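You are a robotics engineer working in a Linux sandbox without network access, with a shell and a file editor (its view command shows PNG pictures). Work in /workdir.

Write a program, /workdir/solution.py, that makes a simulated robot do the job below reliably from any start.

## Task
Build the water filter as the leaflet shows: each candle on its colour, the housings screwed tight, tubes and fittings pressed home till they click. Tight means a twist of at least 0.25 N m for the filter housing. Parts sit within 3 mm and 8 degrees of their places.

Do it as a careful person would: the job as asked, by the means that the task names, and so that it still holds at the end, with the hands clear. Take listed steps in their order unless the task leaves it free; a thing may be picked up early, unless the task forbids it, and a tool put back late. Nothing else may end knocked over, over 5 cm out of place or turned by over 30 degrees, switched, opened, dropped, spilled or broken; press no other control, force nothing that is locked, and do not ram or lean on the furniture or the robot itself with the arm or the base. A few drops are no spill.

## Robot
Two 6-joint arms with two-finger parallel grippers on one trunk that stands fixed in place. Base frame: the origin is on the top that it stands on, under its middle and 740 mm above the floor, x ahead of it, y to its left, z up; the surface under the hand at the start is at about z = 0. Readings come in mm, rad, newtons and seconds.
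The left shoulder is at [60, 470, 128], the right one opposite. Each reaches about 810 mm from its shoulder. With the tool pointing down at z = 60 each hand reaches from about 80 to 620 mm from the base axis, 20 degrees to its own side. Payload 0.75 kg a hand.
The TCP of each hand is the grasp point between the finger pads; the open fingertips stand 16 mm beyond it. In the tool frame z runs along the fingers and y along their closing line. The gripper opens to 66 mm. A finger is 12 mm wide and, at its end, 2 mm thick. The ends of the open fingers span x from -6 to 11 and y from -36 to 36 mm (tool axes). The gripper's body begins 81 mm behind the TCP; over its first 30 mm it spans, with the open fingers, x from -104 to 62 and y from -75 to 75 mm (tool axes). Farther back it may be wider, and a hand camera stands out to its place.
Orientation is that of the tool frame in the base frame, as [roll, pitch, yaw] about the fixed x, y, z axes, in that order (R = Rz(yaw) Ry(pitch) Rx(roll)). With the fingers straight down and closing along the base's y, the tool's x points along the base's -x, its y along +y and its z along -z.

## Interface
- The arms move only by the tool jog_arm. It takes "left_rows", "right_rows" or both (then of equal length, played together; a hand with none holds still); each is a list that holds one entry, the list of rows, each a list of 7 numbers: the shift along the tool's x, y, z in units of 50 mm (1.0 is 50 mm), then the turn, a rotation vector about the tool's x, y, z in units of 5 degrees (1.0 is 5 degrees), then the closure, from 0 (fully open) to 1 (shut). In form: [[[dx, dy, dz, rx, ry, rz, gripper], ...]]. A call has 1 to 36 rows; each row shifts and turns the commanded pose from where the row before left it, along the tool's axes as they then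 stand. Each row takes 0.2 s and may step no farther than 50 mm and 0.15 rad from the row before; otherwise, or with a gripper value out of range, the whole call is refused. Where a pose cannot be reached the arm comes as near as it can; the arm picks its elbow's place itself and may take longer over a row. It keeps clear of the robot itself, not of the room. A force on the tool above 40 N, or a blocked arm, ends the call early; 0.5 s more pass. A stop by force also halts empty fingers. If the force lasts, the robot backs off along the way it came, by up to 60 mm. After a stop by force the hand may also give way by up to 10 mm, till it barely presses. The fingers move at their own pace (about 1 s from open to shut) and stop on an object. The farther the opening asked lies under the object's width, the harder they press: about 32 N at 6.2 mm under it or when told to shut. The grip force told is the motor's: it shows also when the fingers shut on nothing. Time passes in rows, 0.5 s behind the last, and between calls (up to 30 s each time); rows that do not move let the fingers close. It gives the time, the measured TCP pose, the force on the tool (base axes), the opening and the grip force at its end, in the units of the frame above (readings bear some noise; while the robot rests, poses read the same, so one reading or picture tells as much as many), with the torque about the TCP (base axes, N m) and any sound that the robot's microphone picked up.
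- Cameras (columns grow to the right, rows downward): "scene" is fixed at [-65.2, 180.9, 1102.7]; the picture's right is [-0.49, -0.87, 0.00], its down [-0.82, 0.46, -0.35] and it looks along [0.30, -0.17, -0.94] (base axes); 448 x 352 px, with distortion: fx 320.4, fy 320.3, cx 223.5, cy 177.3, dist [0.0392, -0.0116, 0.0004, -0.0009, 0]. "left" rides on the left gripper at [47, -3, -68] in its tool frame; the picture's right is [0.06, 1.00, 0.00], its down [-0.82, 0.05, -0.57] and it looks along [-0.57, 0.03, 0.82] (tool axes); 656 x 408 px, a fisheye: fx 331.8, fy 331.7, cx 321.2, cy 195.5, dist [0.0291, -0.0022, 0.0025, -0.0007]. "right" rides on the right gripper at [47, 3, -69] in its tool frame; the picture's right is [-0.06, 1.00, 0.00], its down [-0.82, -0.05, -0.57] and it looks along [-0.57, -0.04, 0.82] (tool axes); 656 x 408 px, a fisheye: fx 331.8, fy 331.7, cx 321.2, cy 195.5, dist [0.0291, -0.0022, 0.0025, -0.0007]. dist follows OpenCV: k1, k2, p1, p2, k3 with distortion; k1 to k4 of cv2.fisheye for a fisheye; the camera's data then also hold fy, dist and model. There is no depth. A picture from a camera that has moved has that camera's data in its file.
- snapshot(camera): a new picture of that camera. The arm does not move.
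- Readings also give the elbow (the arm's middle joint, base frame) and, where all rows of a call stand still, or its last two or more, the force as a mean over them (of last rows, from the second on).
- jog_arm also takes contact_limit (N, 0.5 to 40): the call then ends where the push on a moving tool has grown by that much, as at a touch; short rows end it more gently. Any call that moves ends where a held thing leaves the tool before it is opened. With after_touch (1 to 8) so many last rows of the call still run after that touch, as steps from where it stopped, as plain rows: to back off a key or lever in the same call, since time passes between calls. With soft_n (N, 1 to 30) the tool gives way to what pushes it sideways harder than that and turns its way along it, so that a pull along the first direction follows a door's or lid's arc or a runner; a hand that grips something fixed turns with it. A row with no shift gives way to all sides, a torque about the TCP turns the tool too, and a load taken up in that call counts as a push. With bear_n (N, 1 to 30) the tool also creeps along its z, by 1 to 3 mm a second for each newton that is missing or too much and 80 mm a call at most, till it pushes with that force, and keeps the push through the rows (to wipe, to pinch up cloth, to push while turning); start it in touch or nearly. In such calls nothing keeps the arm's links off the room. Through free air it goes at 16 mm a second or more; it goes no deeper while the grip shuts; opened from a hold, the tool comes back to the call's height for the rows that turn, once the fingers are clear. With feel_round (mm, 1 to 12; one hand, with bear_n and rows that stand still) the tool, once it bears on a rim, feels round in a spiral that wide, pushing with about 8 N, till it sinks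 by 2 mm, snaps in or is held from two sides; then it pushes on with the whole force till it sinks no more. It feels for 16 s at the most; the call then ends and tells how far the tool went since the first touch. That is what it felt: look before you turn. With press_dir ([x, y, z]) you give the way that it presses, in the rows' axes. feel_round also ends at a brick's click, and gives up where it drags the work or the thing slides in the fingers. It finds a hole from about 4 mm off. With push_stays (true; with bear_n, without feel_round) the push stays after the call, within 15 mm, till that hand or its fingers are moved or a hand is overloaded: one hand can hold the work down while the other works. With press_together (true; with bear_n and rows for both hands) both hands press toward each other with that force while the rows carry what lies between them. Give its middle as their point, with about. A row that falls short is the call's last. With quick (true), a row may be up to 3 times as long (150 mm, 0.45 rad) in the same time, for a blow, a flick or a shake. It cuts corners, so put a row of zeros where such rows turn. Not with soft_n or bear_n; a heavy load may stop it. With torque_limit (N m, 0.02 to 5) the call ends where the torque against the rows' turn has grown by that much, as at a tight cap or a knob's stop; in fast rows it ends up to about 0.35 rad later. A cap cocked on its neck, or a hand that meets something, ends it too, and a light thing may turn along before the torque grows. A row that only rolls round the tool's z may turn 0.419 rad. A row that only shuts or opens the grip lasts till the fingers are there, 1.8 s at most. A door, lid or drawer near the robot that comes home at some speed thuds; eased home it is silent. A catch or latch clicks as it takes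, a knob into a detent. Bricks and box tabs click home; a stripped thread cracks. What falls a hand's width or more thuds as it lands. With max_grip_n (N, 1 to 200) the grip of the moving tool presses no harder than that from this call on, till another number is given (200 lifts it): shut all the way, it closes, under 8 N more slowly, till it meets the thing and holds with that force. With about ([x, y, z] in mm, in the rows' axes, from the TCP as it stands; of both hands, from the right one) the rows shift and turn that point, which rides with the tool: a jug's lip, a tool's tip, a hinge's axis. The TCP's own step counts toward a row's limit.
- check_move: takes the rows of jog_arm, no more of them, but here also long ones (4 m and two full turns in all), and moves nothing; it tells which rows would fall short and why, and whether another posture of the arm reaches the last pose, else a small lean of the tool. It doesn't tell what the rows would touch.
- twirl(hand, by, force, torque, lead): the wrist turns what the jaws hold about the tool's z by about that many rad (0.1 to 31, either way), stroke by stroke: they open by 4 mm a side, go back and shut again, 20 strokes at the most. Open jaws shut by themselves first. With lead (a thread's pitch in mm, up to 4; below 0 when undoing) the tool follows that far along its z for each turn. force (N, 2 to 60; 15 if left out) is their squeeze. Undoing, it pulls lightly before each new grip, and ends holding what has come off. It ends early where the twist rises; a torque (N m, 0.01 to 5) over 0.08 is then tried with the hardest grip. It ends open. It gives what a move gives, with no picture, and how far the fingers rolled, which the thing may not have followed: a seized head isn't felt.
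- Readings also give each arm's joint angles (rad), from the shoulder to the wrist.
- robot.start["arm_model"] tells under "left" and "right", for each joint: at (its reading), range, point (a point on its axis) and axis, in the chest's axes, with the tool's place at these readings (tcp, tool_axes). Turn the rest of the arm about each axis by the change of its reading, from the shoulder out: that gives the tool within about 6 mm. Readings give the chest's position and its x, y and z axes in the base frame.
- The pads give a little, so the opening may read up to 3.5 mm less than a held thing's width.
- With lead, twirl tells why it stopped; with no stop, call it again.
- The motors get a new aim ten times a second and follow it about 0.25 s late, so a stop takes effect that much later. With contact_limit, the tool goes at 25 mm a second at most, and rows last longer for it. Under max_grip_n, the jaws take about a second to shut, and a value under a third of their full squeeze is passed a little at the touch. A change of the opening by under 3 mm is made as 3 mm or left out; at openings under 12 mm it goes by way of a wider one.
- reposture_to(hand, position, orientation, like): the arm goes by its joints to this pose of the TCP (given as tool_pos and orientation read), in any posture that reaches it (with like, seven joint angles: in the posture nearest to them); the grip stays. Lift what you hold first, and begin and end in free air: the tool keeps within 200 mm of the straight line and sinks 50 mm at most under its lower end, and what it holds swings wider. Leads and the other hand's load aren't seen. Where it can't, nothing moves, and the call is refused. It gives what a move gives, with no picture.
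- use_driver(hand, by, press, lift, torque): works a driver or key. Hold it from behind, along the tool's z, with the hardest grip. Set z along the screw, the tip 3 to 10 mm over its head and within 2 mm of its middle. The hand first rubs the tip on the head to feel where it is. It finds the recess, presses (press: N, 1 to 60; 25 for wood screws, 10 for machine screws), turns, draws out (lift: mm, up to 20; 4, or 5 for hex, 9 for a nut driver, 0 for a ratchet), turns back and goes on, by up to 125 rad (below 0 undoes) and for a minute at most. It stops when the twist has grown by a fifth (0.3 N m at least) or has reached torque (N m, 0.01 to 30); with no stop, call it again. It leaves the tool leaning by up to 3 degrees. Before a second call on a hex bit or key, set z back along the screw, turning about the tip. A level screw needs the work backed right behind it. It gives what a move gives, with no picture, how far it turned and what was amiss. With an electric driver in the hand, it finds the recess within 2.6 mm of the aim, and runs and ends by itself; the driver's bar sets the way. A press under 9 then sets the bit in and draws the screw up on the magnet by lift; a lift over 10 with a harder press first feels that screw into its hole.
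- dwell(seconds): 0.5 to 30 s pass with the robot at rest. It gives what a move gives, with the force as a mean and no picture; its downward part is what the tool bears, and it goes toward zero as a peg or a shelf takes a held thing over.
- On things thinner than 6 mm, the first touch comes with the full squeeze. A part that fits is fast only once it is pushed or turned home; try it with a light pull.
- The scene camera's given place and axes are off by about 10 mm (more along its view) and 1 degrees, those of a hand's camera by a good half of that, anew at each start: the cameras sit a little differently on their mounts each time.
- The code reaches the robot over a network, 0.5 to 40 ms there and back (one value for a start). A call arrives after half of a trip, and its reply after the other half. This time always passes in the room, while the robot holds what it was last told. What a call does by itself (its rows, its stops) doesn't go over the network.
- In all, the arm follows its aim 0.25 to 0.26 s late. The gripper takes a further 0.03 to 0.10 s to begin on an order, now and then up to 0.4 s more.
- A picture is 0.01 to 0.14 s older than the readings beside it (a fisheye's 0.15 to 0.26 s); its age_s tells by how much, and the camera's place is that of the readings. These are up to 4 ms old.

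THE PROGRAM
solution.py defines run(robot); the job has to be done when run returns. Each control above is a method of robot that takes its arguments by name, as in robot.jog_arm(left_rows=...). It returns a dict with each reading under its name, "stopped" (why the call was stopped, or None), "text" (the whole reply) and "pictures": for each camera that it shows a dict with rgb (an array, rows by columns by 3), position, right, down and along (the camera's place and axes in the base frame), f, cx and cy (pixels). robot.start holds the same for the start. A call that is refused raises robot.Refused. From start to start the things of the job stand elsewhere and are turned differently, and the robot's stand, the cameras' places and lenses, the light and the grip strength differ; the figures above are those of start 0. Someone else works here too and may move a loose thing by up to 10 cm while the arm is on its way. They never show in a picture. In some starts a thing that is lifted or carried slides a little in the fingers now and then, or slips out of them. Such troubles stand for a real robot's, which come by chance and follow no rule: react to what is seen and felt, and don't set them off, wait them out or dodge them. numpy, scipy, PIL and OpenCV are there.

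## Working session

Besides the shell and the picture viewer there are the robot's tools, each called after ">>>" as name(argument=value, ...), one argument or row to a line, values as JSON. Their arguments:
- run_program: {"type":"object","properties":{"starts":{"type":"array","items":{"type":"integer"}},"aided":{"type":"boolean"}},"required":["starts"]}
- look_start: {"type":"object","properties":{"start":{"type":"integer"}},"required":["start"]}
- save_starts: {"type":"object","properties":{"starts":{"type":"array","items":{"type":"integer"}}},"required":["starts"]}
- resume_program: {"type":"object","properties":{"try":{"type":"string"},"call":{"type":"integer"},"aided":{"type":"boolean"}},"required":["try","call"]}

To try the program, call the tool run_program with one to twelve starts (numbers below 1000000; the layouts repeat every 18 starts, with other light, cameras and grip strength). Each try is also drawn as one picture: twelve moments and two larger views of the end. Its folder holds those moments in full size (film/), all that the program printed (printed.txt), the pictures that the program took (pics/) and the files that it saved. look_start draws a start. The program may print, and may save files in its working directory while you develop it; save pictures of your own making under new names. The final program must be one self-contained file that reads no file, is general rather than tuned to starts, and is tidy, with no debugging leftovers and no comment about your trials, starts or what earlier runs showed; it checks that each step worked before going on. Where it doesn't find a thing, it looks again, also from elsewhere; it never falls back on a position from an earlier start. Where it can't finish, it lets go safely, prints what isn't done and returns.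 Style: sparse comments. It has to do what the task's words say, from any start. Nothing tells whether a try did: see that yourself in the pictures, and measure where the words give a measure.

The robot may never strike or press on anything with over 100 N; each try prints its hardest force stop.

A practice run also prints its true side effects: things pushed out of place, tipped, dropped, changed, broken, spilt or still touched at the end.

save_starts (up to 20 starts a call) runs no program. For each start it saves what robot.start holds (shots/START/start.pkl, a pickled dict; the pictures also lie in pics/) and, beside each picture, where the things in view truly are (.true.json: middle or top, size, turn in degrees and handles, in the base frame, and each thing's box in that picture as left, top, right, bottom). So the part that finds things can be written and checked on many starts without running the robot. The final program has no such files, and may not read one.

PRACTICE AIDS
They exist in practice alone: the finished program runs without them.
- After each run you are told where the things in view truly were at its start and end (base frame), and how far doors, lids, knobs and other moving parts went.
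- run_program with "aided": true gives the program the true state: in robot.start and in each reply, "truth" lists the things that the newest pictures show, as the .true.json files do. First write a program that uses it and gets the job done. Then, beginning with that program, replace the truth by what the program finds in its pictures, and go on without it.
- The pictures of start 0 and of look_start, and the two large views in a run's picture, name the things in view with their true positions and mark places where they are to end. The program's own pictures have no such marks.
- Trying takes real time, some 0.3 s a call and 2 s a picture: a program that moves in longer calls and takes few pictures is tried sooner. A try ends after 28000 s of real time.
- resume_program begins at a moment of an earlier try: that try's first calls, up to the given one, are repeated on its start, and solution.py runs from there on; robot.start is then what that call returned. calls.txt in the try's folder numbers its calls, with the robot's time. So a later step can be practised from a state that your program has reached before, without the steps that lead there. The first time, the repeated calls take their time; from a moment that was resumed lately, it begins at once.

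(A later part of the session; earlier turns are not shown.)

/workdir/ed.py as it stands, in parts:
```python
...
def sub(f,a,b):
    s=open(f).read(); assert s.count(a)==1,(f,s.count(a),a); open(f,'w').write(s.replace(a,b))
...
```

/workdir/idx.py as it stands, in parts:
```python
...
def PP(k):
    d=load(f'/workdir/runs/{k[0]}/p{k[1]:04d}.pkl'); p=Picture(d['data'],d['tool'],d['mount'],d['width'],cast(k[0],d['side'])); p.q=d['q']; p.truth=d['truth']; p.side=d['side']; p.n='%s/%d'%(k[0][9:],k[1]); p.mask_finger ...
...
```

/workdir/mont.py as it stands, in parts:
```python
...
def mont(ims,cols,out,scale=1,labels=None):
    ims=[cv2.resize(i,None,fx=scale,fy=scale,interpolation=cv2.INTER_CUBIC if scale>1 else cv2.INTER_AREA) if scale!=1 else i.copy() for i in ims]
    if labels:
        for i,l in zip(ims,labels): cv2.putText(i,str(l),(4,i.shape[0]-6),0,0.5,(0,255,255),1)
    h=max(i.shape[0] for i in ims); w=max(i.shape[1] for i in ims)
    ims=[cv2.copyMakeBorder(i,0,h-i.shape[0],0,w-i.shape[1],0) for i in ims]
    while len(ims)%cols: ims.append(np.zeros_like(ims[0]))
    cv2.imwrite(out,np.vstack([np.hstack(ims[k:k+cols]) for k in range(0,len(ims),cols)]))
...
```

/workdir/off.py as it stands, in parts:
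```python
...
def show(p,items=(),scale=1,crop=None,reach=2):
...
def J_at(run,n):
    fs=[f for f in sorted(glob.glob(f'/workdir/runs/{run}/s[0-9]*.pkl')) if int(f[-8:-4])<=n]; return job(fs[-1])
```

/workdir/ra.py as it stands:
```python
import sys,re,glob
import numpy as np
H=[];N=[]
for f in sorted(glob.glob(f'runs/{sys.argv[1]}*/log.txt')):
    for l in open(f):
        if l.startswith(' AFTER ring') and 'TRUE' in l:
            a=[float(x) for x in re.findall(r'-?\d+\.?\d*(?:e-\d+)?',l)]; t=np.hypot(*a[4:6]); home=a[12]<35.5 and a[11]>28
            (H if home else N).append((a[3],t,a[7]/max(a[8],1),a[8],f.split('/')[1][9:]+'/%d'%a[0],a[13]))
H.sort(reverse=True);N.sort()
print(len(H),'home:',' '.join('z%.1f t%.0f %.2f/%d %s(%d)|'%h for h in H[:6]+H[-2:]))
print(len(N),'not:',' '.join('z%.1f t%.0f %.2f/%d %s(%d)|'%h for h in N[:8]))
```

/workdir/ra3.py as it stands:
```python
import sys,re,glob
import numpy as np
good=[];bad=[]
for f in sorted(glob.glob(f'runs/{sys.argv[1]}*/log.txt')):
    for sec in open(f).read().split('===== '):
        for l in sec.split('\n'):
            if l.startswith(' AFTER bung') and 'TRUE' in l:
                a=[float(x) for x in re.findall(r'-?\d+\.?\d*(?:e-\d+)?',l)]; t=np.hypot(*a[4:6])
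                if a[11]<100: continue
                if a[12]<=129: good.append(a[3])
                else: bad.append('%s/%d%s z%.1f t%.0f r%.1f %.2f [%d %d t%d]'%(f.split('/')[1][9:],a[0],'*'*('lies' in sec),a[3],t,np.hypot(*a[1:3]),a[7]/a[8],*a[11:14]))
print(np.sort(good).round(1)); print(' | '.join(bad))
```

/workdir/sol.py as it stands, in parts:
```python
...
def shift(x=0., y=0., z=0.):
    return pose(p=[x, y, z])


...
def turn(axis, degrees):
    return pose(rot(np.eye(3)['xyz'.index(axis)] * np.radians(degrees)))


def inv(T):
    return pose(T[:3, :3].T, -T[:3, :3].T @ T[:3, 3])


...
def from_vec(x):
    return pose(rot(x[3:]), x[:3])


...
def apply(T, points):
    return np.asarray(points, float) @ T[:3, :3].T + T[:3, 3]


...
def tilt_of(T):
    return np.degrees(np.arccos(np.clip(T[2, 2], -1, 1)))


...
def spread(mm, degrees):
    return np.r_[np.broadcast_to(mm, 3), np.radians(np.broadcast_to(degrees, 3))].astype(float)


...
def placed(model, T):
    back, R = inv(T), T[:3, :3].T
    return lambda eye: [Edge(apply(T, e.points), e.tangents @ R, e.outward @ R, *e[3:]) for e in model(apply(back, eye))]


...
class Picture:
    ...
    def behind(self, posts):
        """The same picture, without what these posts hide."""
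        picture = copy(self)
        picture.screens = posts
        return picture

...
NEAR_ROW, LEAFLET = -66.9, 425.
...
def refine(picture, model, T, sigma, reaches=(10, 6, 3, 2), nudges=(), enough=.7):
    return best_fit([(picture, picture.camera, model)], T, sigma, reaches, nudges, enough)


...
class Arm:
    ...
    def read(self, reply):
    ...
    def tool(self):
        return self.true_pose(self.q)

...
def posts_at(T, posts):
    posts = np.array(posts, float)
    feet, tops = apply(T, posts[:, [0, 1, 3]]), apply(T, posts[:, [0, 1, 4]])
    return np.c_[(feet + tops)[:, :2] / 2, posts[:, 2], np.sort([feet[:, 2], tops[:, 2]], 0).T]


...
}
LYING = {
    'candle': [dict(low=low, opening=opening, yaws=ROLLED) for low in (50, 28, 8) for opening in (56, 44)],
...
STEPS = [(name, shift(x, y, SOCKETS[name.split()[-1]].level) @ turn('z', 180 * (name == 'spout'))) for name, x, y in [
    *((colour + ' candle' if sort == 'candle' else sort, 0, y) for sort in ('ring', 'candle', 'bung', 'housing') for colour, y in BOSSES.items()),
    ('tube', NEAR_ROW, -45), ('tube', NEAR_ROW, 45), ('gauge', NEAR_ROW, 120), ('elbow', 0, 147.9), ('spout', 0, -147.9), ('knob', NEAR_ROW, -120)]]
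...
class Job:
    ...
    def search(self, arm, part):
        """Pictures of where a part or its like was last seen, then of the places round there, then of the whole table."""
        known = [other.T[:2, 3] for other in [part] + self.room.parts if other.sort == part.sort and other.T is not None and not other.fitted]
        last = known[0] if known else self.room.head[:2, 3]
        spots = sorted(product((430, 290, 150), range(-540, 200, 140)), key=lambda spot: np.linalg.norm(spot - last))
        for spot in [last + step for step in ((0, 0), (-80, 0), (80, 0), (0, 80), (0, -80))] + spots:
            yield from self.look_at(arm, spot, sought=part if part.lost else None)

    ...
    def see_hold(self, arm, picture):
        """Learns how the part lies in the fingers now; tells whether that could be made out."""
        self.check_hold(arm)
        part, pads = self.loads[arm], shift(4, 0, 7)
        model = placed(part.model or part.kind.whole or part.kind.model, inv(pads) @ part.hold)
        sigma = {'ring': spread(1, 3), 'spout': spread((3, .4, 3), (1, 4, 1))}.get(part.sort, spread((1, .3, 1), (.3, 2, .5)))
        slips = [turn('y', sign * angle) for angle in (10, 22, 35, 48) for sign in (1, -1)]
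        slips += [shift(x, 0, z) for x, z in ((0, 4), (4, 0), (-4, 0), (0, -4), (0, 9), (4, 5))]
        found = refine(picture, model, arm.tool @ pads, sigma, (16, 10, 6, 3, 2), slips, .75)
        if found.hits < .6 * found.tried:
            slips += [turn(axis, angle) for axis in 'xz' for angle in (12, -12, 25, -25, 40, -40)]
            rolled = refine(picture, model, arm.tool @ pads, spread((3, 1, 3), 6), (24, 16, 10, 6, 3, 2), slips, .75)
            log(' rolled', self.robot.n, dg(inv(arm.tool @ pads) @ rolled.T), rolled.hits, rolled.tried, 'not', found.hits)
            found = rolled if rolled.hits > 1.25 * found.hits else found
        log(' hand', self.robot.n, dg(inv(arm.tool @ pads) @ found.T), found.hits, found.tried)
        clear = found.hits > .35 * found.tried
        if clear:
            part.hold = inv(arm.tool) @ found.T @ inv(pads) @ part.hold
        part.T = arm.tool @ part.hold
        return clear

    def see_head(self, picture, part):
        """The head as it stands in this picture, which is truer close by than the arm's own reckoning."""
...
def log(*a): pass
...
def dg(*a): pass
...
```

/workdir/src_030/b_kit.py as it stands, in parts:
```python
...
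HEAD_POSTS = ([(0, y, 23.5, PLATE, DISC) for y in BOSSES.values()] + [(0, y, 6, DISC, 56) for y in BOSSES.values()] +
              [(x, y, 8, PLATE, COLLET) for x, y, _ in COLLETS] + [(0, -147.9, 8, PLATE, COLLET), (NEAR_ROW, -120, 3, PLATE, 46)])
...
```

```bash
cd /workdir && cat idx.py hd.py crop.py; sed -n 1,399p src/a_vision.py | sed -n 150,399p
```

```text
from off import *
import os
IDX=load('idx.pkl') if os.path.exists('idx.pkl') else {}
if __name__=='__main__':
    for f in sorted(glob.glob('runs/02[4-9]_start*/p[0-9]*.pkl')+glob.glob('runs/0[3-9]*_start*/p[0-9]*.pkl')):
        k=(f.split('/')[1],int(f[-8:-4]))
        if k not in IDX:
            d=load(f); IDX[k]=dict(cam=d['tool']@d['mount'],tool=d['tool'],width=d['width'],truth=d['truth'] or [],side=d['side'])
    pickle.dump(IDX,open('idx.pkl','wb')); print(len(IDX))
def views(name,maxd=250,cond=lambda t:True):
    out=[]
    for k,v in IDX.items():
        for t in v['truth']:
            if name in t['name'] and cond(t):
                c=apply(inv(v['cam']),t['centre']); d=np.linalg.norm(c)
                if d<maxd and c[2]>0 and abs(c[0]/c[2])<1.2 and -.62<c[1]/c[2]<.3: out.append((k,t,d))
    return out
def PP(k):
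    d=load(f'/workdir/runs/{k[0]}/p{k[1]:04d}.pkl'); p=Picture(d['data'],d['tool'],d['mount'],d['width'],cast(k[0],d['side'])); p.q=d['q']; p.truth=d['truth']; p.side=d['side']; p.n='%s/%d'%(k[0][9:],k[1]); p.mask_fingers(); return p
def true_T(t,c,tiltx=0):
    return upright(t['centre'],t['yaw']+90)@turn('x',tiltx)@pose(p=-np.array(c,float))
TN={'cream candle':'sediment','black candle':'carbon','green candle':'mineral'}
_F={}
def frame(run):
    "my frame <- true frame"
    if run not in _F:
        J=job(sorted(glob.glob(f'runs/{run}/s0*.pkl'))[0]); ts=[t for k,v in IDX.items() if k[0]==run and k[1]<61 for t in v['truth']]; a=[];b=[]
        for p in J.room.parts:
            c=[t['centre'][:2] for t in ts if TN.get(p.name,p.name) in t['name']]
            if p.T is not None and c and p.sort not in('elbow','spout'):
                c=min(c,key=lambda c:np.linalg.norm(c-p.T[:2,3]))
                if np.linalg.norm(c-p.T[:2,3])<25: a.append(c); b.append(p.T[:2,3])
        a=np.c_[a,np.zeros(len(a))]; x=least_squares(lambda x:(apply(upright([*x[:2],0],x[2]),a)[:,:2]-b).ravel(),[0,0,0],loss='soft_l1').x
        _F[run]=upright([*x[:2],0],x[2])
    return _F[run]
import sys,re,glob
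import numpy as np
D={}
for f in sorted(glob.glob(f'runs/{sys.argv[1]}*/log.txt')):
    for sec in open(f).read().split('===== ')[1:]:
        sort=re.match(r'[a-z ]+',sec)[0].split()[-1]; sec=re.split('FORCED|left the tool|lies',sec)[0]
        for l in sec.split('\n'):
            for w in ('hand','track'):
              if l.startswith(' %s '%w):
                a=[float(x) for x in re.findall(r'-?\d+\.?\d*(?:e[-+]\d+)?',l)]; D.setdefault((sort,w),[]).append((f.split('/')[1][9:],*a))
for (s,w),L in sorted(D.items()):
    r=np.array([l[8]/max(l[9],1) for l in L])
    big=[l for l in L if w=='hand' and (np.linalg.norm(l[2:5])>3.5 or np.linalg.norm(l[5:8])>7)]
    print(s,w,len(L),np.percentile(r,[2,10,50]).round(2),len(big),' '.join('%s/%d[%.0f %.0f %.0f %.0f %.0f %.0f]%d/%d'%l for l in big[:6]))
from idx import *
import sys
ims=[]
for a in sys.argv[2:]:
    s,n=a.split('/'); p=PP((s if '_' in s else '027_start'+s,int(n))); im=show(p)[0:260,178:478]; im=cv2.resize(im,None,fx=1.1,fy=1.1,interpolation=cv2.INTER_CUBIC); cv2.putText(im,a,(3,14),0,.5,(0,255,255),1); ims.append(im)
mont(ims,int(sys.argv[1]),'v/a.png')
    return keep(edge, facing(edge, eye) > limit)


def seam(radius, z, way, eye, inner):
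    """The near half of a line round a cylinder, at which its colour ends on the way up or down."""
    edge = near(circle([0, 0, z], radius, 48, inner), eye, .2)
    return edge._replace(outward=0 * edge.outward + way * UP)


def flanks(path, radius, eye, inner, outer=None):
    """The two outlines of a round bar that runs along path."""
    path = np.asarray(path, float)
    along = unit(np.gradient(path, axis=0))
    sight = eye - path
    across = sight - (sight * along).sum(1)[:, None] * along
    k = np.minimum(radius / np.linalg.norm(across, axis=1), 1)[:, None]
    clear = (np.linalg.norm(across, axis=1) > .25 * np.linalg.norm(sight, axis=1)) & (k[:, 0] < .95)
    edges = []
    for side in (-1, 1):
        out = k * unit(across) + side * np.sqrt(1 - k * k) * unit(np.cross(along, across))
        edges.append(keep(Edge(path + radius * out, along, out, inner, outer), clear))
    return edges


def post(z0, z1, n, x=0., y=0.):
    return np.c_[np.full(n, x), np.full(n, y), np.linspace(z0, z1, n)]


def bend(y, z, radius, first, last, n=8):
    a = np.radians(np.linspace(first, last, n))
    return np.c_[0 * a, y + radius * np.cos(a), z + radius * np.sin(a)]


def lathe(*profile, n=60):
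    """Points on a round solid, from (radius, height) pairs."""
    return np.concatenate([circle([0, 0, z], radius, n, None).points for radius, z in profile])


def pipe(path, radius):
    """The convex pieces of a round bar that runs along a path in the y-z plane."""
    legs = unit(np.diff(path, axis=0))
    cuts = [apply(pose(np.c_[[1, 0, 0], np.cross(along, [1, 0, 0]), along], p), lathe((radius, 0), n=36))
            for p, along in zip(path, unit(np.r_[legs[:1], legs] + np.r_[legs, legs[-1:]]))]
    return [np.r_[a, b] for a, b in zip(cuts, cuts[1:])]


def outline(solids, eye, step, inner, outer=None):
    """The outline of a body made of convex solids, with a point every so many mm."""
    sight = np.concatenate(solids).mean(0) - eye
    right = unit(np.cross(sight, np.eye(3)[np.abs(sight).argmin()]))
    frame = np.c_[right, np.cross(unit(sight), right)] * (sight @ sight)
    hulls, pieces = [], []

    def flatten(points):
        return (points - eye) @ frame / ((points - eye) @ sight)[:, None]

    for points in solids:
        flat = flatten(points)
        hull = cv2.convexHull(flat.astype(np.float32), returnPoints=False)[:, 0]
        hull = np.r_[hull, hull[0]]
        sides = np.diff(flat[hull], axis=0)
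        run = np.r_[0, np.linalg.norm(sides, axis=1).cumsum()]
        share, k = np.modf(np.interp(np.arange(step / 2, run[-1], step), run, np.arange(len(run))))
        a, b = points[hull[k.astype(int)]], points[hull[k.astype(int) + 1]]
        spots = a + share[:, None] * (b - a)
        out = unit(np.cross(b - a, spots - eye))
        pieces.append((spots, unit(b - a), out * np.sign((out * (spots - points.mean(0))).sum(1))[:, None]))
        hulls.append((flat[hull[:-1]], unit(sides[:, ::-1] * [-1, 1])))
    edge = Edge(*map(np.concatenate, zip(*pieces)), inner, outer)
    flat = flatten(edge.points + .1 * edge.outward)
    depth = np.max([(flat @ inward.T - (corners * inward).sum(1)).min(1) for corners, inward in hulls], 0)
    return keep(edge, depth < .03)


def body(colour, step, *solids):
    return lambda eye: [outline(solids, eye, step, colour)]


def placed(model, T):
    back, R = inv(T), T[:3, :3].T
    return lambda eye: [Edge(apply(T, e.points), e.tangents @ R, e.outward @ R, *e[3:]) for e in model(apply(back, eye))]


def finger_model(width):
    def model(eye):
        edges = []
        for s in (-1, 1):
            y = width / 2
            front, back = np.array([8.66, s * (y - .24), 14.76]), np.array([-1.18, s * (y - .24), 14.76])
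            root, rim, ridge = np.array([-21.17, s * (y + 5.36), -40]), front + [0, s * 1.97, 0], [15.54, s * (y + 17), -20]
            edges += [line(.85 * front + .15 * back, .15 * front + .85 * back, [0, -s, 1], 12, 'dark'),
                      line(.95 * back + .05 * root, root, [-1, -s, 0], 30, 'dark'),
                      line(.95 * rim + .05 * np.array(ridge), ridge, [1, s, 1], 30, 'dark')]
        return edges
    return model


def in_sight(eye, points, posts):
    x, y, radius, z0, z1 = (np.array(posts) - [*eye[:2], 0, eye[2], eye[2]]).T
    dx, dy, dz = (points - eye + 1e-9).T[..., None]
    t0, t1 = np.sort([z0 / dz, z1 / dz], 0).clip(0, 1)
    t = np.clip((dx * x + dy * y) / (dx * dx + dy * dy), t0, t1)
    return ((t1 <= t0) | (np.hypot(t * dx - x, t * dy - y) > radius)).all(1)


class Picture:
    """A hand camera's picture, with the camera's place in the room and in the tool."""

    def __init__(self, data, tool, mount, width, cast=None):
        self.data, self.tool, self.mount, self.width = data, tool, mount, width
        rgb = data['rgb'].astype(np.float32)
        smooth = cv2.GaussianBlur(rgb, (0, 0), 1.5)
        low = smooth.min(2)
        white = np.median(smooth[low >= np.percentile(low, 96)], 0)
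        self.cast = np.clip(white / white[1], [.86, 1, .84], [1.16, 1, 1.1]) if cast is None else cast
        self.img = cv2.GaussianBlur(rgb / np.float32(self.cast * np.clip(white[1], 165, 240)), (0, 0), .7)
        self.free = np.ones(low.shape, np.uint8)
        self.free[:4], self.free[-4:], self.free[:, :4], self.free[:, -4:] = 0, 0, 0, 0
        self.screens = []

    @property
    def camera(self):
        return self.tool @ self.mount

    def behind(self, posts):
        """The same picture, without what these posts hide."""
        picture = copy(self)
        picture.screens = posts
        return picture

    def mask_fingers(self):
        for s in (-1, 1):
            y = self.width / 2
            corners = np.array([(9.5, y - 1, 15.3), (-1.8, y - 1, 15.3), (-34, y + 8, -75), (-34, y + 90, -75), (30, y + 60, -68),
                                (24, y + 45, -38), (19, y + 21, -24), (9.5, y + 2.3, 15.3)]) * [1, s, 1]
            outline = np.concatenate([np.linspace(a, b, 12) for a, b in zip(corners, np.roll(corners, -1, 0))])
            cv2.fillPoly(self.free, [self.project(apply(inv(self.mount), outline)).round().astype(np.int32)], 0)

    def project(self, P):
        d = self.data
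        r = np.hypot(P[..., 0], P[..., 1]) + 1e-9
        angle = np.arctan2(r, P[..., 2])
        k = angle * np.polyval([*d['dist'][::-1], 1], np.minimum(angle, 1.6) ** 2) / r
        return np.stack([d['f'] * P[..., 0] * k + d['cx'], d['fy'] * P[..., 1] * k + d['cy']], -1)

    def on_level(self, uv, z):
        """Where the sight lines through these pixels meet the level z."""
        d = self.data
        xy = (np.asarray(uv, float) - [d['cx'], d['cy']]) / [d['f'], d['fy']]
        angle = bent = np.linalg.norm(xy, axis=-1, keepdims=True) + 1e-9
        for _ in range(6):
            angle = bent / np.polyval([*d['dist'][::-1], 1], angle ** 2)
        C = self.camera
        ray = np.concatenate([np.sin(angle) * xy / bent, np.cos(angle)], -1) @ C[:3, :3].T
        return C[:3, 3] + ray * (z - C[2, 3]) / np.minimum(ray[..., 2:], -1e-3)

    def sample(self, uv):
        grid = uv.reshape(len(uv), -1, 2).astype(np.float32)
        return cv2.remap(self.img, grid, None, cv2.INTER_CUBIC, borderMode=cv2.BORDER_REPLICATE).reshape(*uv.shape[:-1], 3)

    def shows(self, Pc):
        """Which points, given in the camera's frame, are neither masked nor behind a known post."""
        uv = self.project(Pc)
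        h, w = self.free.shape
        ok = (self.free[np.clip(uv[:, 1], 0, h - 1).astype(int), np.clip(uv[:, 0], 0, w - 1).astype(int)] > 0) & (Pc[:, 2] > 15)
        return ok & in_sight(self.camera[:3, 3], apply(self.camera, Pc), self.screens) if len(self.screens) else ok

    def blobs(self, name, least=25, level=0.):
        """The pixels of each patch of a material that could lie at a level."""
        mask = ((tint(self.img, name) > .5) & (self.free > 0)).astype(np.uint8)
        if len(self.screens):
            mask[mask > 0] = self.shows(apply(inv(self.camera), self.on_level(np.argwhere(mask)[:, ::-1], level)))
        count, labels, stats, _ = cv2.connectedComponentsWithStats(mask)
        return [np.argwhere(labels == i)[:, ::-1] for i in range(1, count) if stats[i, 4] >= least]

    def plan_view(self, z):
        """The picture as seen from above on the level z, 2 mm a pixel: colours, validity and each pixel's place."""
        C = self.camera
        span = 2 * np.arange(-int(.75 * (C[2, 3] - z)) - 20, int(.75 * (C[2, 3] - z)) + 21)
        spots = np.stack([*np.meshgrid(C[0, 3] + span, C[1, 3] + span), np.full((len(span),) * 2, z)], -1)
        local = apply(inv(C), spots)
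        return self.sample(self.project(local)), self.shows(local.reshape(-1, 3)).reshape(len(span), -1), spots

    def trace(self, T, edge, reach):
        """Looks across an edge, placed by T in the camera's frame, for where it really is."""
        edge = keep(edge, self.shows(apply(T, edge.points)))
        if not len(edge.points):
            return np.zeros((0, 3)), np.zeros((0, 2)), np.zeros((0, 2)), 0
        uv = self.project(apply(T, edge.points))
        along = unit(self.project(apply(T, edge.points + .3 * edge.tangents)) - uv)
        normal = along[:, ::-1] * [-1, 1]
        outward = self.project(apply(T, edge.points + .3 * edge.outward)) - uv
        normal *= np.where((normal * outward).sum(1) < 0, -1, 1)[:, None]
        gap = 4
        steps = np.arange(-int(2 * reach) - gap - 1, int(2 * reach) + gap + 2) * .5
        grid = uv[:, None] + steps[None, :, None] * normal[:, None]
        colours = sum(self.sample(grid + k * along[:, None]) for k in (-1, 0, 1)) / 3
        slope = np.linalg.norm(colours[:, 2:] - colours[:, :-2], axis=2)[:, gap - 1:1 - gap]
        inside = tint(colours, edge.inner)
        match = inside[:, :-2 * gap] * tint(colours, edge.outer)[:, 2 * gap:]
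        if edge.inner:
            match = match * (1 - .7 * inside[:, 2 * gap:])
        steps = steps[gap:-gap]
        peak = (slope[:, 1:-1] >= slope[:, 2:]) & (slope[:, 1:-1] > slope[:, :-2])
        score = peak * match[:, 1:-1] * np.sqrt(slope[:, 1:-1]) * (1 - .4 * (steps[1:-1] / reach) ** 2)
        i, j = np.arange(len(uv)), score.argmax(1) + 1
        before, top, after = slope[i, j - 1], slope[i, j], slope[i, j + 1]
        offset = steps[j] + .25 * (before - after) / np.minimum(before - 2 * top + after, -1e-6)
        ok = (score[i, j - 1] > 0) & (match[i, j] > .2) & (top * np.minimum(1.5 * match[i, j], 1) ** 2 > .025)
        return edge.points[ok], (uv + offset[:, None] * normal)[ok], normal[ok], len(uv)


def fit(views, T0, sigma, reaches=(12, 6, 3, 2), start=None):
    """Fits a pose near T0 to the edges of views: (picture, camera pose, model) each."""
    x = np.zeros(6) if start is None else to_vec(inv(T0) @ start)
    for reach in reaches:
        found, tried = [], 0
        for picture, camera, model in views:
            T = inv(camera) @ T0 @ from_vec(x)
            traces = [picture.trace(T, edge, reach) for edge in model(inv(T)[:3, 3])]
            found.append((picture, inv(camera) @ T0, *(np.concatenate([t[k] for t in traces]) for k in range(3))))
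            tried += sum(t[3] for t in traces)

        def misses(x):
            D = from_vec(x)
            return np.concatenate([((p.project(apply(T @ D, P)) - uv) * n).sum(1) for p, T, P, uv, n in found])

        for scale in (reach / 2, reach / 3, reach / 4, reach / 4):
            r = misses(x)
            J = np.array([(misses(x + 1e-5 * e) - r) * 1e5 for e in np.eye(6)]).T
            w = 1 / (1 + (r / scale) ** 2) / max(1., reach / 4) ** 2
            x = x - np.linalg.solve(J.T @ (J * w[:, None]) + np.diag(sigma ** -2.), J.T @ (w * r) + x / sigma ** 2)
    depths = np.concatenate([apply(T @ from_vec(x), P)[:, 2] for _, T, P, _, _ in found])
    return Fit(T0 @ from_vec(x), int((np.abs(misses(x)) < np.clip(140 / depths, 1, 1.6)).sum()), tried)


def best_fit(views, T0, sigma, reaches, nudges, enough=.7):
    """The same, begun again from nudged poses for as long as too few of the edges are found."""
    best = fit(views, T0, sigma, reaches)
    for nudge in nudges:
        if best.hits > enough * best.tried:
            break
        found = fit(views, T0 @ nudge, sigma, reaches)
        if found.hits > 1.1 * best.hits + 2:
            best = found
    return best


def around(distance, n=6):
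    return [pose(p=p) for p in circle([0, 0, 0], distance, n, None).points]
```

```bash
cd /workdir && cat > tb.py <<'E'
from idx import *
import re,sys
ims=[]
for f in sorted(glob.glob('runs/028*/log.txt')+glob.glob('runs/030*/log.txt')):
    run=f.split('/')[1]
    for k,sec in enumerate(s for s in open(f).read().split('===== ')[1:] if s.startswith('tube')):
        m=re.search(r' hand (\d+) \[(.*?)\] (\d+) (\d+)',sec)
        if not m: continue
        n=int(m[1]); p=PP((run,n)); J=J_at(run,n); part=next(q for q in J.room.parts if q.name=='tube')
        T0=J.room.head@shift(NEAR_ROW,(-45,45)[k],29+27); pads=shift(4,0,7)
        hold=inv(p.tool)@T0; 
        c=apply(hold,[0,0,49]); hold[1,3]-=c[1]
        model=placed(part.kind.whole or part.kind.model,inv(pads)@hold)
        out=[]
        for sg,re_ in ((spread((1,.3,1),(.3,2,.5)),(16,10,6,3,2)),(spread((1,.5,1),(1.5,2,1.5)),(16,10,6,3,2))):
            fd=refine(p,model,p.tool@pads,sg,re_,[shift(x,0,z) for x,z in ((0,4),(4,0),(-4,0),(0,-4))],.75); out.append(fd)
        a,b=[inv(T0)@fd.T@inv(pads)@hold for fd in out]
        tr=re.search(r' over .*tilt (\d+)',sec); went=re.search(r'first touch: (\[.*?\])',sec)
        print(run[:3],run[9:],n,m[3],m[4],'|',out[0].hits,out[0].tried,out[1].hits,out[1].tried,(dg(b)-dg(a)).round(1),'T',tr and tr[1],went and went[1])
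        if run=='030_start63' and k==0: mont([show(p,[(fd.T,model)],2)[:520,350:960] for fd in out],2,'v/a.png')
E
OMP_NUM_THREADS=1 python3 tb.py
```

```text
028 37 883 87 110 | 83 107 87 107 [ 0.4 -0.1  0.1 -0.1 -0.5 -0.1] T 1 None
028 37 916 93 103 | 98 107 96 107 [-0.2  0.1 -0.1  0.   0.3  0. ] T 2 [-2.4, -1.2, -17.0]
028 38 637 125 136 | 123 134 128 137 [-0.1 -0.  -0.  -0.2  0.2  0. ] T 1 None
028 38 671 103 133 | 101 133 107 133 [ 0.6 -0.3  0.4  1.3 -1.  -0.6] T 2 None
028 39 762 115 136 | 114 136 113 136 [-0.1  0.  -0.1 -0.2  0.2  0.1] T 2 None
028 39 799 116 136 | 116 137 114 136 [-0.  -0.  -0.  -0.2  0.1  0. ] T 2 None
028 40 691 126 152 | 130 153 141 153 [-0.5  0.3 -0.4 -0.3  1.   0.2] T 2 None
028 40 730 118 143 | 113 143 120 141 [ 0.4 -0.   0.1  0.4 -0.5 -0.3] T 1 None
028 41 659 77 134 | 80 139 142 149 [-2.8 -5.2 -3.3 -5.5  4.7 -1.9] T 6 [-18.5, 0.2, -17.8]
028 41 806 130 140 | 132 142 130 141 [-0.1  0.  -0.   0.   0.1  0. ] T 1 None
028 42 824 98 125 | 93 127 99 125 [ 0.7  0.3 -0.2  0.2 -0.9 -0.1] T 1 None
028 42 864 112 132 | 110 133 104 130 [-0.3 -0.2  0.1 -0.4  0.4  0.1] T 1 [-1.1, -4.1, -17.2]
028 43 729 92 107 | 95 112 95 110 [ 0.5 -0.6  0.3 -0.7 -0.7 -0.3] T 2 None
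028 43 764 93 105 | 97 107 100 106 [ 0.5 -0.9  0.4 -0.9 -0.8 -0.2] T 3 None
028 44 706 88 125 | 95 123 91 118 [ 1.4  1.3 -0.5  1.8 -1.7 -0.1] T 3 [-0.6, -1.4, -18.2]
028 44 738 82 123 | 86 121 92 123 [ 1.  -0.7  0.3 -1.3 -1.2 -0.3] T 2 None
028 45 671 86 103 | 86 101 98 101 [ 0.4 -0.4  0.2 -0.2 -0.5 -0.4] T 2 None
028 45 710 100 110 | 98 110 103 111 [-0.2  0.2 -0.2  0.1  0.3  0.1] T 1 [-4.1, -1.3, -13.4]
028 46 939 87 144 | 84 142 130 140 [ 3.6  3.1 -1.3  1.5 -3.4 -0.1] T 3 [-2.0, -5.2, -16.4]
028 47 682 118 139 | 119 139 119 138 [ 0.1 -0.1  0.  -0.1 -0.1 -0.1] T 0 None
028 47 719 116 140 | 114 140 111 137 [ 0.3 -0.   0.1  0.4 -0.5 -0.2] T 2 [-4.0, -5.2, -18.4]
028 48 650 103 121 | 104 122 108 123 [-0.7 -0.   0.1  0.2  0.8  0.1] T 1 None
028 48 691 102 136 | 101 136 113 139 [-0.8  0.1 -0.1  0.1  1.   0.2] T 2 None
030 61 672 102 127 | 102 128 98 125 [ 0.1 -1.2  0.5 -0.8 -0.3 -0.3] T 0 None
030 61 708 93 124 | 91 123 98 126 [ 0.4 -0.6  0.4  0.2 -0.7 -0.3] T 0 None
030 62 709 102 119 | 102 118 91 117 [-2.  -0.8  0.9  0.1  2.3 -0.1] T 2 None
030 62 744 102 124 | 108 125 106 124 [ 0.5 -0.1  0.  -0.2 -0.6 -0.2] T 1 None
030 63 777 60 94 | 61 93 98 114 [-2.5  2.1 -0.7  2.2  3.3  0.8] T 3 [-5.6, -8.5, -20.4]
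030 63 861 101 121 | 101 121 112 122 [ 0.6 -0.5 -0.2 -0.4 -0.6  0.2] T 1 [-0.3, 0.5, -0.8]
030 64 767 127 152 | 125 155 130 151 [ 0.2  0.2 -0.   0.4 -0.3 -0. ] T 0 [0.6, -1.4, -17.0]
030 64 794 102 129 | 107 133 110 130 [ 0.4 -0.3 -0.  -0.5 -0.5  0.2] T 1 [0.2, -0.1, -1.6]
030 65 664 97 103 | 96 101 96 100 [ 0.  -0.3  0.1 -0.6 -0.   0. ] T 1 None
030 65 697 88 99 | 86 96 106 108 [-1.3  1.  -0.3  1.8  1.7  0.2] T 2 None
030 66 771 100 115 | 98 115 99 116 [ 0.2 -0.2  0.1 -0.2 -0.3 -0. ] T 0 None
030 66 806 100 124 | 100 124 101 126 [ 0.3 -0.3  0.  -0.8 -0.4 -0. ] T 1 None
030 67 734 117 134 | 116 132 115 132 [-0.1  0.  -0.  -0.2  0.2  0. ] T 2 None
030 67 774 114 126 | 115 128 113 128 [-0.1  0.1 -0.1  0.2  0.2 -0. ] T 1 None
030 68 682 106 122 | 107 121 98 119 [ 0.2 -0.3  0.7 -0.4 -0.6 -0.3] T 0 None
030 68 714 105 118 | 102 118 102 118 [-0.1  0.2 -0.1 -0.2  0.2  0.1] T 1 None
030 69 749 92 107 | 89 106 97 107 [ 0.8 -0.2  0.1 -0.1 -0.9 -0.3] T 0 None
030 69 780 95 102 | 92 100 95 101 [-0.1  0.2 -0.1  0.1  0.2  0. ] T 1 [-1.5, -1.5, -16.1]
030 70 823 80 94 | 81 96 86 95 [ 0.2 -0.4  0.2 -0.1 -0.4 -0.1] T 0 None
030 70 858 93 131 | 67 137 66 137 [-0.6 -0.   0.2 -0.6 -0.1 -1.3] T 2 [0.4, -1.6, -17.9]
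030 71 703 111 140 | 111 137 117 139 [ 0.5  0.9 -0.2  0.9 -0.6  0.2] T 0 None
030 71 734 116 125 | 114 123 116 123 [ 0.1 -0.   0.  -0.1 -0.1  0.1] T 1 None
030 72 732 111 111 | 111 111 114 115 [-0.1  0.2 -0.1 -0.   0.2  0.1] T 2 None
030 72 765 108 139 | 103 137 109 136 [ 0.2 -0.1 -0.1 -0.3 -0.2  0.2] T 1 None
```

View /workdir/v/a.png

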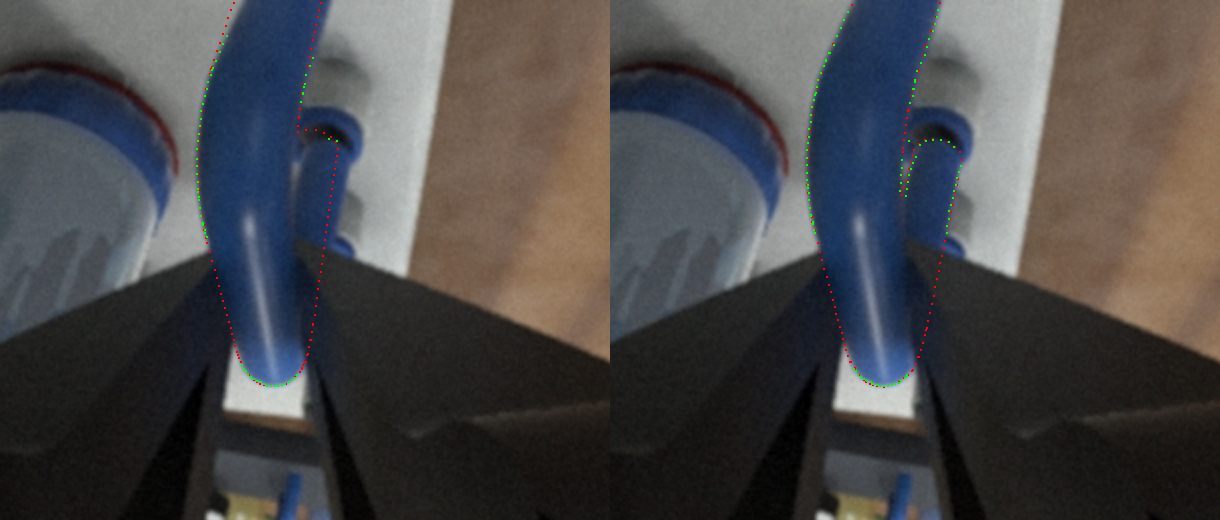

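```bash
cd /workdir && cat > tb.py <<'E'
from idx import *
import re,sys
R=[]
for f in sorted(glob.glob('runs/028*/log.txt')+glob.glob('runs/030*/log.txt')):
    run=f.split('/')[1]
    for k,sec in enumerate(s for s in open(f).read().split('===== ')[1:] if s.startswith('tube')):
        m=re.search(r' hand (\d+) \[(.*?)\] (\d+) (\d+)',sec)
        if not m: continue
        n=int(m[1]); p=PP((run,n)); J=J_at(run,n); part=next(q for q in J.room.parts if q.name=='tube')
        T0=J.room.head@shift(NEAR_ROW,(-45,45)[k],29+27)
        hold=inv(p.tool)@T0; 
        c=apply(hold,[0,0,49]); hold[1,3]-=c[1]
        out=[];P_=[]
        for pads,sg in ((shift(4,0,7),spread((1,.3,1),(.3,2,.5))),(shift(4,0,7),spread((1,.5,1),(1.5,2,1.5))),(hold@shift(z=49),spread((.3,1,1),(2,3,.5))),(hold@shift(z=49),spread((.5,1,1),(1,3,1)))):
            model=placed(part.kind.whole or part.kind.model,inv(pads)@hold)
            fd=refine(p,model,p.tool@pads,sg,(16,10,6,3,2),[shift(x,0,z) for x,z in ((0,4),(4,0),(-4,0),(0,-4),(0,9),(0,-9))],.75); out.append(fd); P_.append(inv(T0)@fd.T@inv(pads)@hold)
        tr=min((t for t in p.truth if 'tube' in t['name']),key=lambda t:np.linalg.norm(t['centre'][:2]-T0[:2,3]))
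        R.append([[fd.hits/fd.tried for fd in out],[tilt_of(T)-tr['tilt'] for T in P_]])
        if tr['tilt']>2 or min(R[-1][0])<.7: print(run[:3],run[9:],n,np.round(R[-1][0],2),np.round([tilt_of(T) for T in P_],1),tr['tilt'])
R=np.array(R); print(R[:,0].mean(0),np.sqrt((R[:,1]**2).mean(0)))
E
OMP_NUM_THREADS=1 python3 tb.py
```

```text
028 40 691 [0.85 0.92 0.91 0.92] [2.3 3.1 3.1 3.2] 3
028 41 659 [0.58 0.95 0.95 0.94] [6.4 5.2 5.2 5.3] 6
028 44 706 [0.77 0.77 0.77 0.65] [1.3 3.6 3.4 4.8] 3
028 46 939 [0.59 0.93 0.9  0.94] [0.5 4.  4.1 4. ] 3
030 63 777 [0.66 0.86 0.85 0.86] [2.3 3.4 3.4 3.5] 3
030 70 858 [0.62 0.86 0.54 0.85] [2.4 2.7 3.7 2.6] 3
[0.82 0.87 0.85 0.87] [0.86 0.82 0.85 0.78]
```

```bash
cd /workdir && cat ed.py; python3 - <<'E'
from ed import *
sub(F,"""sigma = {'ring': spread(1, 3), 'spout': spread((3, .4, 3), (1, 4, 1))}.get(part.sort, spread((1, .3, 1), (.3, 2, .5)))
""","""sigma = PLAY_IN_HAND.get(part.sort, spread((1, .3, 1), (.3, 2, .5)))
""")
sub(F,"""LYING = {""","""PLAY_IN_HAND = {'ring': spread(1, 3), 'tube': spread((1, .5, 1), (1.5, 2, 1.5)), 'spout': spread((3, .4, 3), (1, 4, 1))}
LYING = {""")
E
export OMP_NUM_THREADS=1; python3 ra.py 030 | tail -20; python3 ra3.py 030 | tail; for s in 61 62 63 64 65 66 67 68 69 70 71 72; do echo -n "$s: "; awk '/===== (spout|knob)/{s=$2} /AFTER/{if(s) printf "%s:%s ", s, $2} /END/{print $0}' runs/030_start$s/log.txt; done; grep -h "AFTER ring" runs/030_start64/log.txt runs/030_start66/log.txt runs/030_start63/log.txt | cut -c1-150
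```

```text
A,B,C,D,R,F=['/workdir/src/'+n for n in ('a_vision.py','b_kit.py','c_arm.py','d_calib.py','e_room.py','f_job.py')]
def sub(f,a,b):
    s=open(f).read(); assert s.count(a)==1,(f,s.count(a),a); open(f,'w').write(s.replace(a,b))
def between(f,a,z,b):
    s=open(f).read(); assert s.count(a)==1,(f,s.count(a),a); i=s.index(a); j=s.index(z,i+len(a)) if z else len(s); open(f,'w').write(s[:i]+b+s[j:])
36 home: z0.7 t1 0.68/69 64/259(0)| z0.6 t2 0.64/69 65/92(0)| z0.6 t0 1.00/33 69/153(0)| z0.6 t1 0.74/69 65/168(0)| z0.6 t1 0.72/69 71/216(0)| z0.5 t1 0.87/68 62/133(0)| z-0.3 t1 0.78/68 68/132(0)| z-0.4 t0 0.76/68 63/116(0)|
46 not: z3.5 t2 0.85/54 63/206(12)| z3.8 t1 0.98/47 69/134(9)| z4.7 t2 0.88/52 63/219(12)| z5.0 t1 0.80/49 69/115(9)| z6.2 t2 0.89/53 63/170(17)| z6.4 t5 0.93/55 64/180(14)| z6.4 t7 0.95/87 65/121(8)| z6.6 t9 0.84/83 72/111(9)|
[-1.1 -0.9 -0.9 -0.7 -0.7 -0.7 -0.5 -0.4 -0.4 -0.4 -0.3 -0.3 -0.3 -0.2
 -0.2 -0.2 -0.2 -0.2 -0.2 -0.2 -0.2 -0.1 -0.1 -0.1 -0.1 -0.  -0.   0.
  0.   0.1  0.1  0.1  0.2  0.2  0.4]
62/415 z0.4 t0 r0.5 1.00 [111 130 t3]
61: spout:snap knob:snap END 881 1135.5
62: spout:snap knob:snap END 918 1175.9
63: spout:snap knob:snap END 1040 1351.1
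64: spout:snap knob:snap END 961 1266.6
65: spout:snap knob:snap END 875 1153.3
66: spout:snap knob:snap END 979 1284.8
67: spout:snap knob:snap END 947 1178.4
68: spout:snap knob:snap END 878 1164.5
69: spout:snap knob:snap END 943 1229.1
70: spout:snap knob:snap END 1032 1403.0
71: spout:snap knob:snap END 914 1183.8
72: spout:snap knob:snap END 944 1192.1
 AFTER ring 94 [ 0.61 -0.22  8.82 10.64  5.36 -0.06] 86 95 TRUE [296.0, -75.0] z[30.0, 50.0] tilt 13 yaw -37.0 
 AFTER ring 109 [-0.08  0.62  8.47 -0.36  3.27  0.04] 67 71 TRUE [296.0, -75.0] z[31.0, 50.0] tilt 12 yaw -37.0 
 AFTER ring 128 [-0.49  0.5   7.07  5.09 -0.13 -0.09] 53 56 TRUE [296.0, -75.0] z[32.0, 49.0] tilt 13 yaw -36.0 
 AFTER ring 141 [ 0.5   0.63  9.25  5.17 12.79 -0.06] 89 100 TRUE [296.0, -75.0] z[30.0, 52.0] tilt 14 yaw -36.0 
 AFTER ring 158 [-0.62  0.26  6.93  0.61  4.72  0.01] 65 66 TRUE [296.0, -75.0] z[30.0, 51.0] tilt 12 yaw -37.0 
 AFTER ring 180 [-0.54  0.75  6.37  5.01 -1.33 -0.04] 51 55 TRUE [296.0, -74.0] z[30.0, 51.0] tilt 14 yaw -37.0 
 AFTER ring 198 [ 0.34  0.54  0.46 -0.19 -0.27  0.31] 47 69 TRUE [296.0, -75.0] z[30.0, 34.0] tilt 0 yaw -36.0 
 AFTER ring 229 [-0.67 -0.37  0.53  0.62 -0.08  0.  ] 46 71 TRUE [304.0, -165.0] z[30.0, 34.0] tilt 0 yaw -41.0 
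 AFTER ring 259 [-0.81 -0.58  0.67  0.52  0.62  0.  ] 47 69 TRUE [311.0, -255.0] z[30.0, 34.0] tilt 0 yaw -56.0 
 AFTER ring 95 [ 0.01 -0.28  9.32 14.65  9.36 -0.04] 78 90 TRUE [306.0, -79.0] z[27.0, 55.0] tilt 18 yaw -46.0 
 AFTER ring 112 [-0.07  0.01  7.63  8.38  8.78 -0.01] 63 77 TRUE [305.0, -78.0] z[29.0, 51.0] tilt 13 yaw -44.0 
 AFTER ring 129 [-0.19 -0.05  7.8   7.81  8.    0.01] 65 78 TRUE [305.0, -78.0] z[30.0, 50.0] tilt 12 yaw -44.0 
 AFTER ring 148 [-0.12 -0.14  7.6   9.25  4.95  0.06] 68 79 TRUE [305.0, -78.0] z[31.0, 50.0] tilt 11 yaw -44.0 
 AFTER ring 169 [-0.42  0.27  7.79 -8.38  5.21  0.02] 80 96 TRUE [304.0, -78.0] z[31.0, 49.0] tilt 10 yaw -40.0 
 AFTER ring 190 [-0.69 -0.39 -0.01  0.3  -0.26  0.  ] 47 69 TRUE [304.0, -79.0] z[30.0, 34.0] tilt 0 yaw -41.0 
 AFTER ring 220 [-0.29 -0.25  6.85 -8.72 -2.6  -0.09] 74 82 TRUE [308.0, -168.0] z[31.0, 47.0] tilt 10 yaw -43.0 
 AFTER ring 236 [-0.41 -0.36  0.06  0.54 -1.6   0.08] 40 40 TRUE [309.0, -169.0] z[30.0, 34.0] tilt 0 yaw -44.0 
 AFTER ring 265 [-0.8   0.07 -0.02  0.61 -0.62  0.  ] 49 68 TRUE [312.0, -259.0] z[30.0, 34.0] tilt 0 yaw -32.0 
 AFTER ring 95 [-0.04 -0.15  7.63 -8.22 -0.57 -0.24] 80 87 TRUE [314.0, -69.0] z[33.0, 47.0] tilt 9 yaw -52.0 
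 AFTER ring 116 [-0.1  -0.83 -0.41 -0.24 -0.12  0.06] 52 68 TRUE [314.0, -69.0] z[30.0, 34.0] tilt 0 yaw -52.0 
 AFTER ring 148 [ 0.24  0.03  8.04 10.35  2.24 -0.02] 82 89 TRUE [319.0, -159.0] z[32.0, 49.0] tilt 12 yaw -39.0 
 AFTER ring 170 [-0.87  0.44  6.24  1.1   1.1  -0.02] 47 53 TRUE [319.0, -160.0] z[30.0, 51.0] tilt 17 yaw -37.0 
 AFTER ring 188 [-0.73 -0.56  7.04 -0.83  1.23 -0.  ] 52 52 TRUE [319.0, -159.0] z[29.0, 51.0] tilt 13 yaw -36.0 
 AFTER ring 206 [-1.72  0.39  3.45 -0.11  2.21 -0.03] 46 54 TRUE [319.0, -159.0] z[31.0, 50.0] tilt 12 yaw -36.0 
 AFTER ring 219 [-1.32 -0.39  4.66 -0.08  1.8  -0.02] 46 52 TRUE [319.0, -159.0] z[30.0, 51.0] tilt 12 yaw -36.0 
 AFTER ring 238 [ 0.02 -0.62  0.07  0.17 -0.1   0.  ] 31 33 TRUE [319.0, -159.0] z[30.0, 34.0] tilt 0 yaw -38.0 
 AFTER ring 270 [ 0.32  0.43 -0.01 -1.11 -0.8   0.59] 48 68 TRUE [325.0, -249.0] z[30.0, 34.0] tilt 0 yaw -54.0 
```

```bash
cd /workdir && cat > rt.py <<'E'
from idx import *
import re,sys
ims=[]
for f in sorted(glob.glob('runs/030*/log.txt')):
    run=f.split('/')[1]
    for k,sec in enumerate(s for s in open(f).read().split('===== ')[1:] if s.startswith('ring')):
      L=re.findall(r' AFTER ring (\d+) \[(.*?)\] (\d+) (\d+) .* tilt (\d+)',sec)
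      for j,m in enumerate(L):
        if int(m[4])<5: continue
        n=int(m[0]); p=PP((run,n)); J=J_at(run,n); part=J.room.parts[0]; part.place=STEPS[k][1]; assert part.name=='ring'
        head=J.see_head(p,part); pb=p.behind(list(posts_at(head,HEAD_POSTS))); S=head@part.place
        o=from_vec(np.array(m[1].split(),float)*np.r_[1,1,1,[np.pi/180]*3])
        fits=[refine(pb,part.kind.model,S@turn('z',a)@shift(z=8)@turn('y',12)@turn('z',-a),spread((.7,.7,1),3),(8,5,3,2)) for a in range(0,360,45)]
        fits.sort(key=merit,reverse=True)
        d=lambda T:'%4.0f t%2.0f z%.1f'%(np.degrees(np.arctan2(-T[1,2],-T[0,2])),tilt_of(T),T[2,3])
        b=inv(S)@fits[0].T; alt=next((f for f in fits if (inv(S)@f.T)[:2,2]@b[:2,2]<.7*np.linalg.norm(b[:2,2])*np.linalg.norm((inv(S)@f.T)[:2,2])),None)
        print(run[9:],n,'T',m[4],'| old',d(o),m[2],m[3],'| new',d(b),fits[0].hits,fits[0].tried,'alt',alt and (alt.hits,alt.tried),'OK' if int(L[j+1][4])<5 else '')
        if int(m[3])<60: ims.append(show(pb,[(fits[0].T,part.kind.model)],1.5,(S[:3,3],100)))
mont(ims[:8],4,'v/a.png')
E
OMP_NUM_THREADS=1 python3 rt.py; grep -n "def merit" -A4 src/*.py; grep -n "def refine" -A4 src/*.py; grep -n "def ring_model" -A12 src/b_kit.py
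```

```text
61 91 T 17 | old  -42 t17 z9.5 78 85 | new -178 t17 z9.3 78 86 alt (14, 75) OK
61 177 T 12 | old -100 t12 z8.6 86 91 | new  -69 t10 z8.2 87 91 alt None OK
62 94 T 13 | old  112 t12 z8.7 79 88 | new  173 t13 z8.9 80 88 alt None 
62 108 T 12 | old  113 t11 z8.5 68 80 | new  175 t11 z8.5 70 80 alt None OK
62 192 T 9 | old -109 t 9 z7.0 81 87 | new  -78 t 9 z7.2 83 87 alt None OK
63 95 T 9 | old  -86 t 8 z7.6 80 87 | new  -65 t 8 z8.0 82 88 alt None OK
63 148 T 12 | old  102 t11 z8.0 82 89 | new  -44 t 9 z8.4 85 89 alt (54, 86) 
63 170 T 17 | old  135 t 2 z6.2 47 53 | new  -43 t10 z8.1 54 58 alt (55, 62) 
63 188 T 13 | old -146 t 1 z7.0 52 52 | new -140 t 6 z7.8 53 53 alt (54, 56) 
63 206 T 12 | old -177 t 2 z3.5 46 54 | new   69 t12 z7.2 49 54 alt (49, 54) 
63 219 T 12 | old -177 t 2 z4.7 46 52 | new   67 t11 z6.8 48 51 alt (48, 52) OK
64 94 T 13 | old  117 t12 z8.8 86 95 | new  -17 t13 z8.7 88 95 alt None 
64 109 T 12 | old -174 t 3 z8.5 67 71 | new   71 t 9 z9.1 75 80 alt (70, 75) 
64 128 T 13 | old   88 t 5 z7.1 53 56 | new  -43 t11 z8.7 57 59 alt (59, 64) 
64 141 T 14 | old  158 t14 z9.2 89 100 | new   24 t14 z9.1 91 99 alt None 
64 158 T 12 | old  173 t 5 z6.9 65 66 | new  117 t11 z7.6 74 76 alt (65, 65) 
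64 180 T 14 | old   75 t 5 z6.4 51 55 | new   48 t13 z7.2 62 67 alt (54, 54) OK
65 121 T 8 | old   70 t 7 z6.4 83 87 | new  -60 t 7 z6.8 84 87 alt None OK
66 95 T 18 | old  123 t17 z9.3 78 90 | new  168 t17 z9.3 81 90 alt (21, 82) 
66 112 T 13 | old  136 t12 z7.6 63 77 | new  179 t13 z8.0 65 78 alt (22, 74) 
66 129 T 12 | old  136 t11 z7.8 65 78 | new -179 t12 z8.1 66 79 alt None 
66 148 T 11 | old  118 t10 z7.6 68 79 | new  161 t11 z7.9 69 80 alt None 
66 169 T 10 | old -122 t10 z7.8 80 96 | new  -84 t 9 z8.2 84 96 alt None OK
66 220 T 10 | old  -73 t 9 z6.8 74 82 | new  -18 t 9 z6.7 79 84 alt (56, 83) OK
67 93 T 20 | old -119 t19 z9.9 81 91 | new  -74 t19 z9.8 84 89 alt (24, 85) OK
67 145 T 10 | old  102 t 9 z7.1 69 86 | new  143 t10 z7.2 71 86 alt None OK
67 197 T 9 | old -131 t 8 z7.7 83 87 | new  -81 t 7 z7.4 85 88 alt None OK
68 90 T 19 | old  -36 t18 z9.2 75 84 | new -156 t18 z9.3 75 84 alt (15, 84) 
68 109 T 19 | old   57 t18 z9.1 70 86 | new  -62 t18 z8.9 76 91 alt (26, 98) OK
69 96 T 9 | old  100 t 8 z6.9 81 85 | new  -37 t 6 z7.4 80 87 alt (69, 85) 
69 115 T 9 | old  143 t 1 z5.0 39 49 | new  121 t11 z7.6 47 51 alt (43, 48) 
69 134 T 9 | old  113 t 1 z3.8 46 47 | new  -37 t10 z8.0 44 44 alt (44, 55) OK
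69 220 T 11 | old   65 t10 z8.2 86 88 | new  -78 t 9 z8.3 87 88 alt None 
69 237 T 8 | old  -62 t 7 z7.0 81 91 | new  166 t 8 z7.2 84 91 alt None OK
70 95 T 19 | old  163 t18 z9.5 76 81 | new -152 t18 z9.5 76 80 alt (21, 95) OK
70 147 T 16 | old -109 t16 z9.4 85 88 | new  -66 t14 z8.9 87 87 alt (26, 66) 
70 161 T 12 | old  -96 t12 z7.7 66 79 | new  -53 t12 z8.1 69 79 alt None 
70 177 T 12 | old  -99 t11 z8.0 69 80 | new  -56 t12 z8.3 72 80 alt None 
70 190 T 10 | old -106 t10 z8.4 68 82 | new  -62 t11 z8.5 68 81 alt None OK
71 91 T 9 | old  -73 t 9 z6.9 64 90 | new  140 t 8 z6.6 71 88 alt None OK
71 177 T 11 | old -114 t10 z8.8 89 91 | new  -74 t10 z9.1 91 92 alt None 
71 194 T 8 | old  114 t 8 z7.2 84 91 | new  162 t 8 z7.4 84 92 alt None OK
72 94 T 18 | old  139 t17 z9.4 79 85 | new -176 t17 z9.4 79 85 alt (19, 99) 
72 111 T 9 | old   62 t 9 z6.6 70 83 | new  106 t 9 z6.6 72 84 alt None OK
72 192 T 11 | old  -82 t11 z8.4 75 87 | new  -84 t11 z8.4 79 88 alt None 
72 210 T 9 | old  138 t 9 z7.8 86 95 | new  140 t 9 z8.0 88 95 alt None OK
src/b_kit.py:168:def merit(found):
src/b_kit.py-169-    return found.hits - .7 * (found.tried - found.hits)
src/b_kit.py-170-
src/b_kit.py-171-
src/b_kit.py-172-def fallen_candidates(picture, fallen, tilt, spots):
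src/b_kit.py:209:def refine(picture, model, T, sigma, reaches=(10, 6, 3, 2), nudges=(), enough=.7):
src/b_kit.py-210-    return best_fit([(picture, picture.camera, model)], T, sigma, reaches, nudges, enough)
src/b_kit.py-211-
src/b_kit.py-212-
src/b_kit.py-213-def find_border(pictures, heading, beyond, longest):
31:def ring_model(eye):
32-    return flanks(circle([0, 0, 2], 26.2, 60, None).points, 2, eye, 'red')
33-
34-
35-def candle_model(colour):
36-    return lambda eye: [far(circle([0, 0, 75], 19.1, 60, 'white'), eye, 0), near(circle([0, 0, 70.2], 18.8, 60, None, colour), eye, .1),
37-                        circle([0, 0, 75], 6.3, 30, 'white', hole=True), *flanks(post(10, 66, 16), 18.5, eye, colour),
38-                        near(circle([0, 0, 5], 18.5, 60, colour), eye, .08)]
39-
40-
41-DOME = lathe((27.15, 18), (27.15, 88.3), (25.2, 92.7), (18.3, 96.8), (12.8, 99.2))
42-BUNG_CAP = lathe((12, 8.9), (12, 16), (11.6, 17))
43-KNOB = np.r_[lathe((14, 1), (14, 15.5), n=10), lathe((11, 19))]
```

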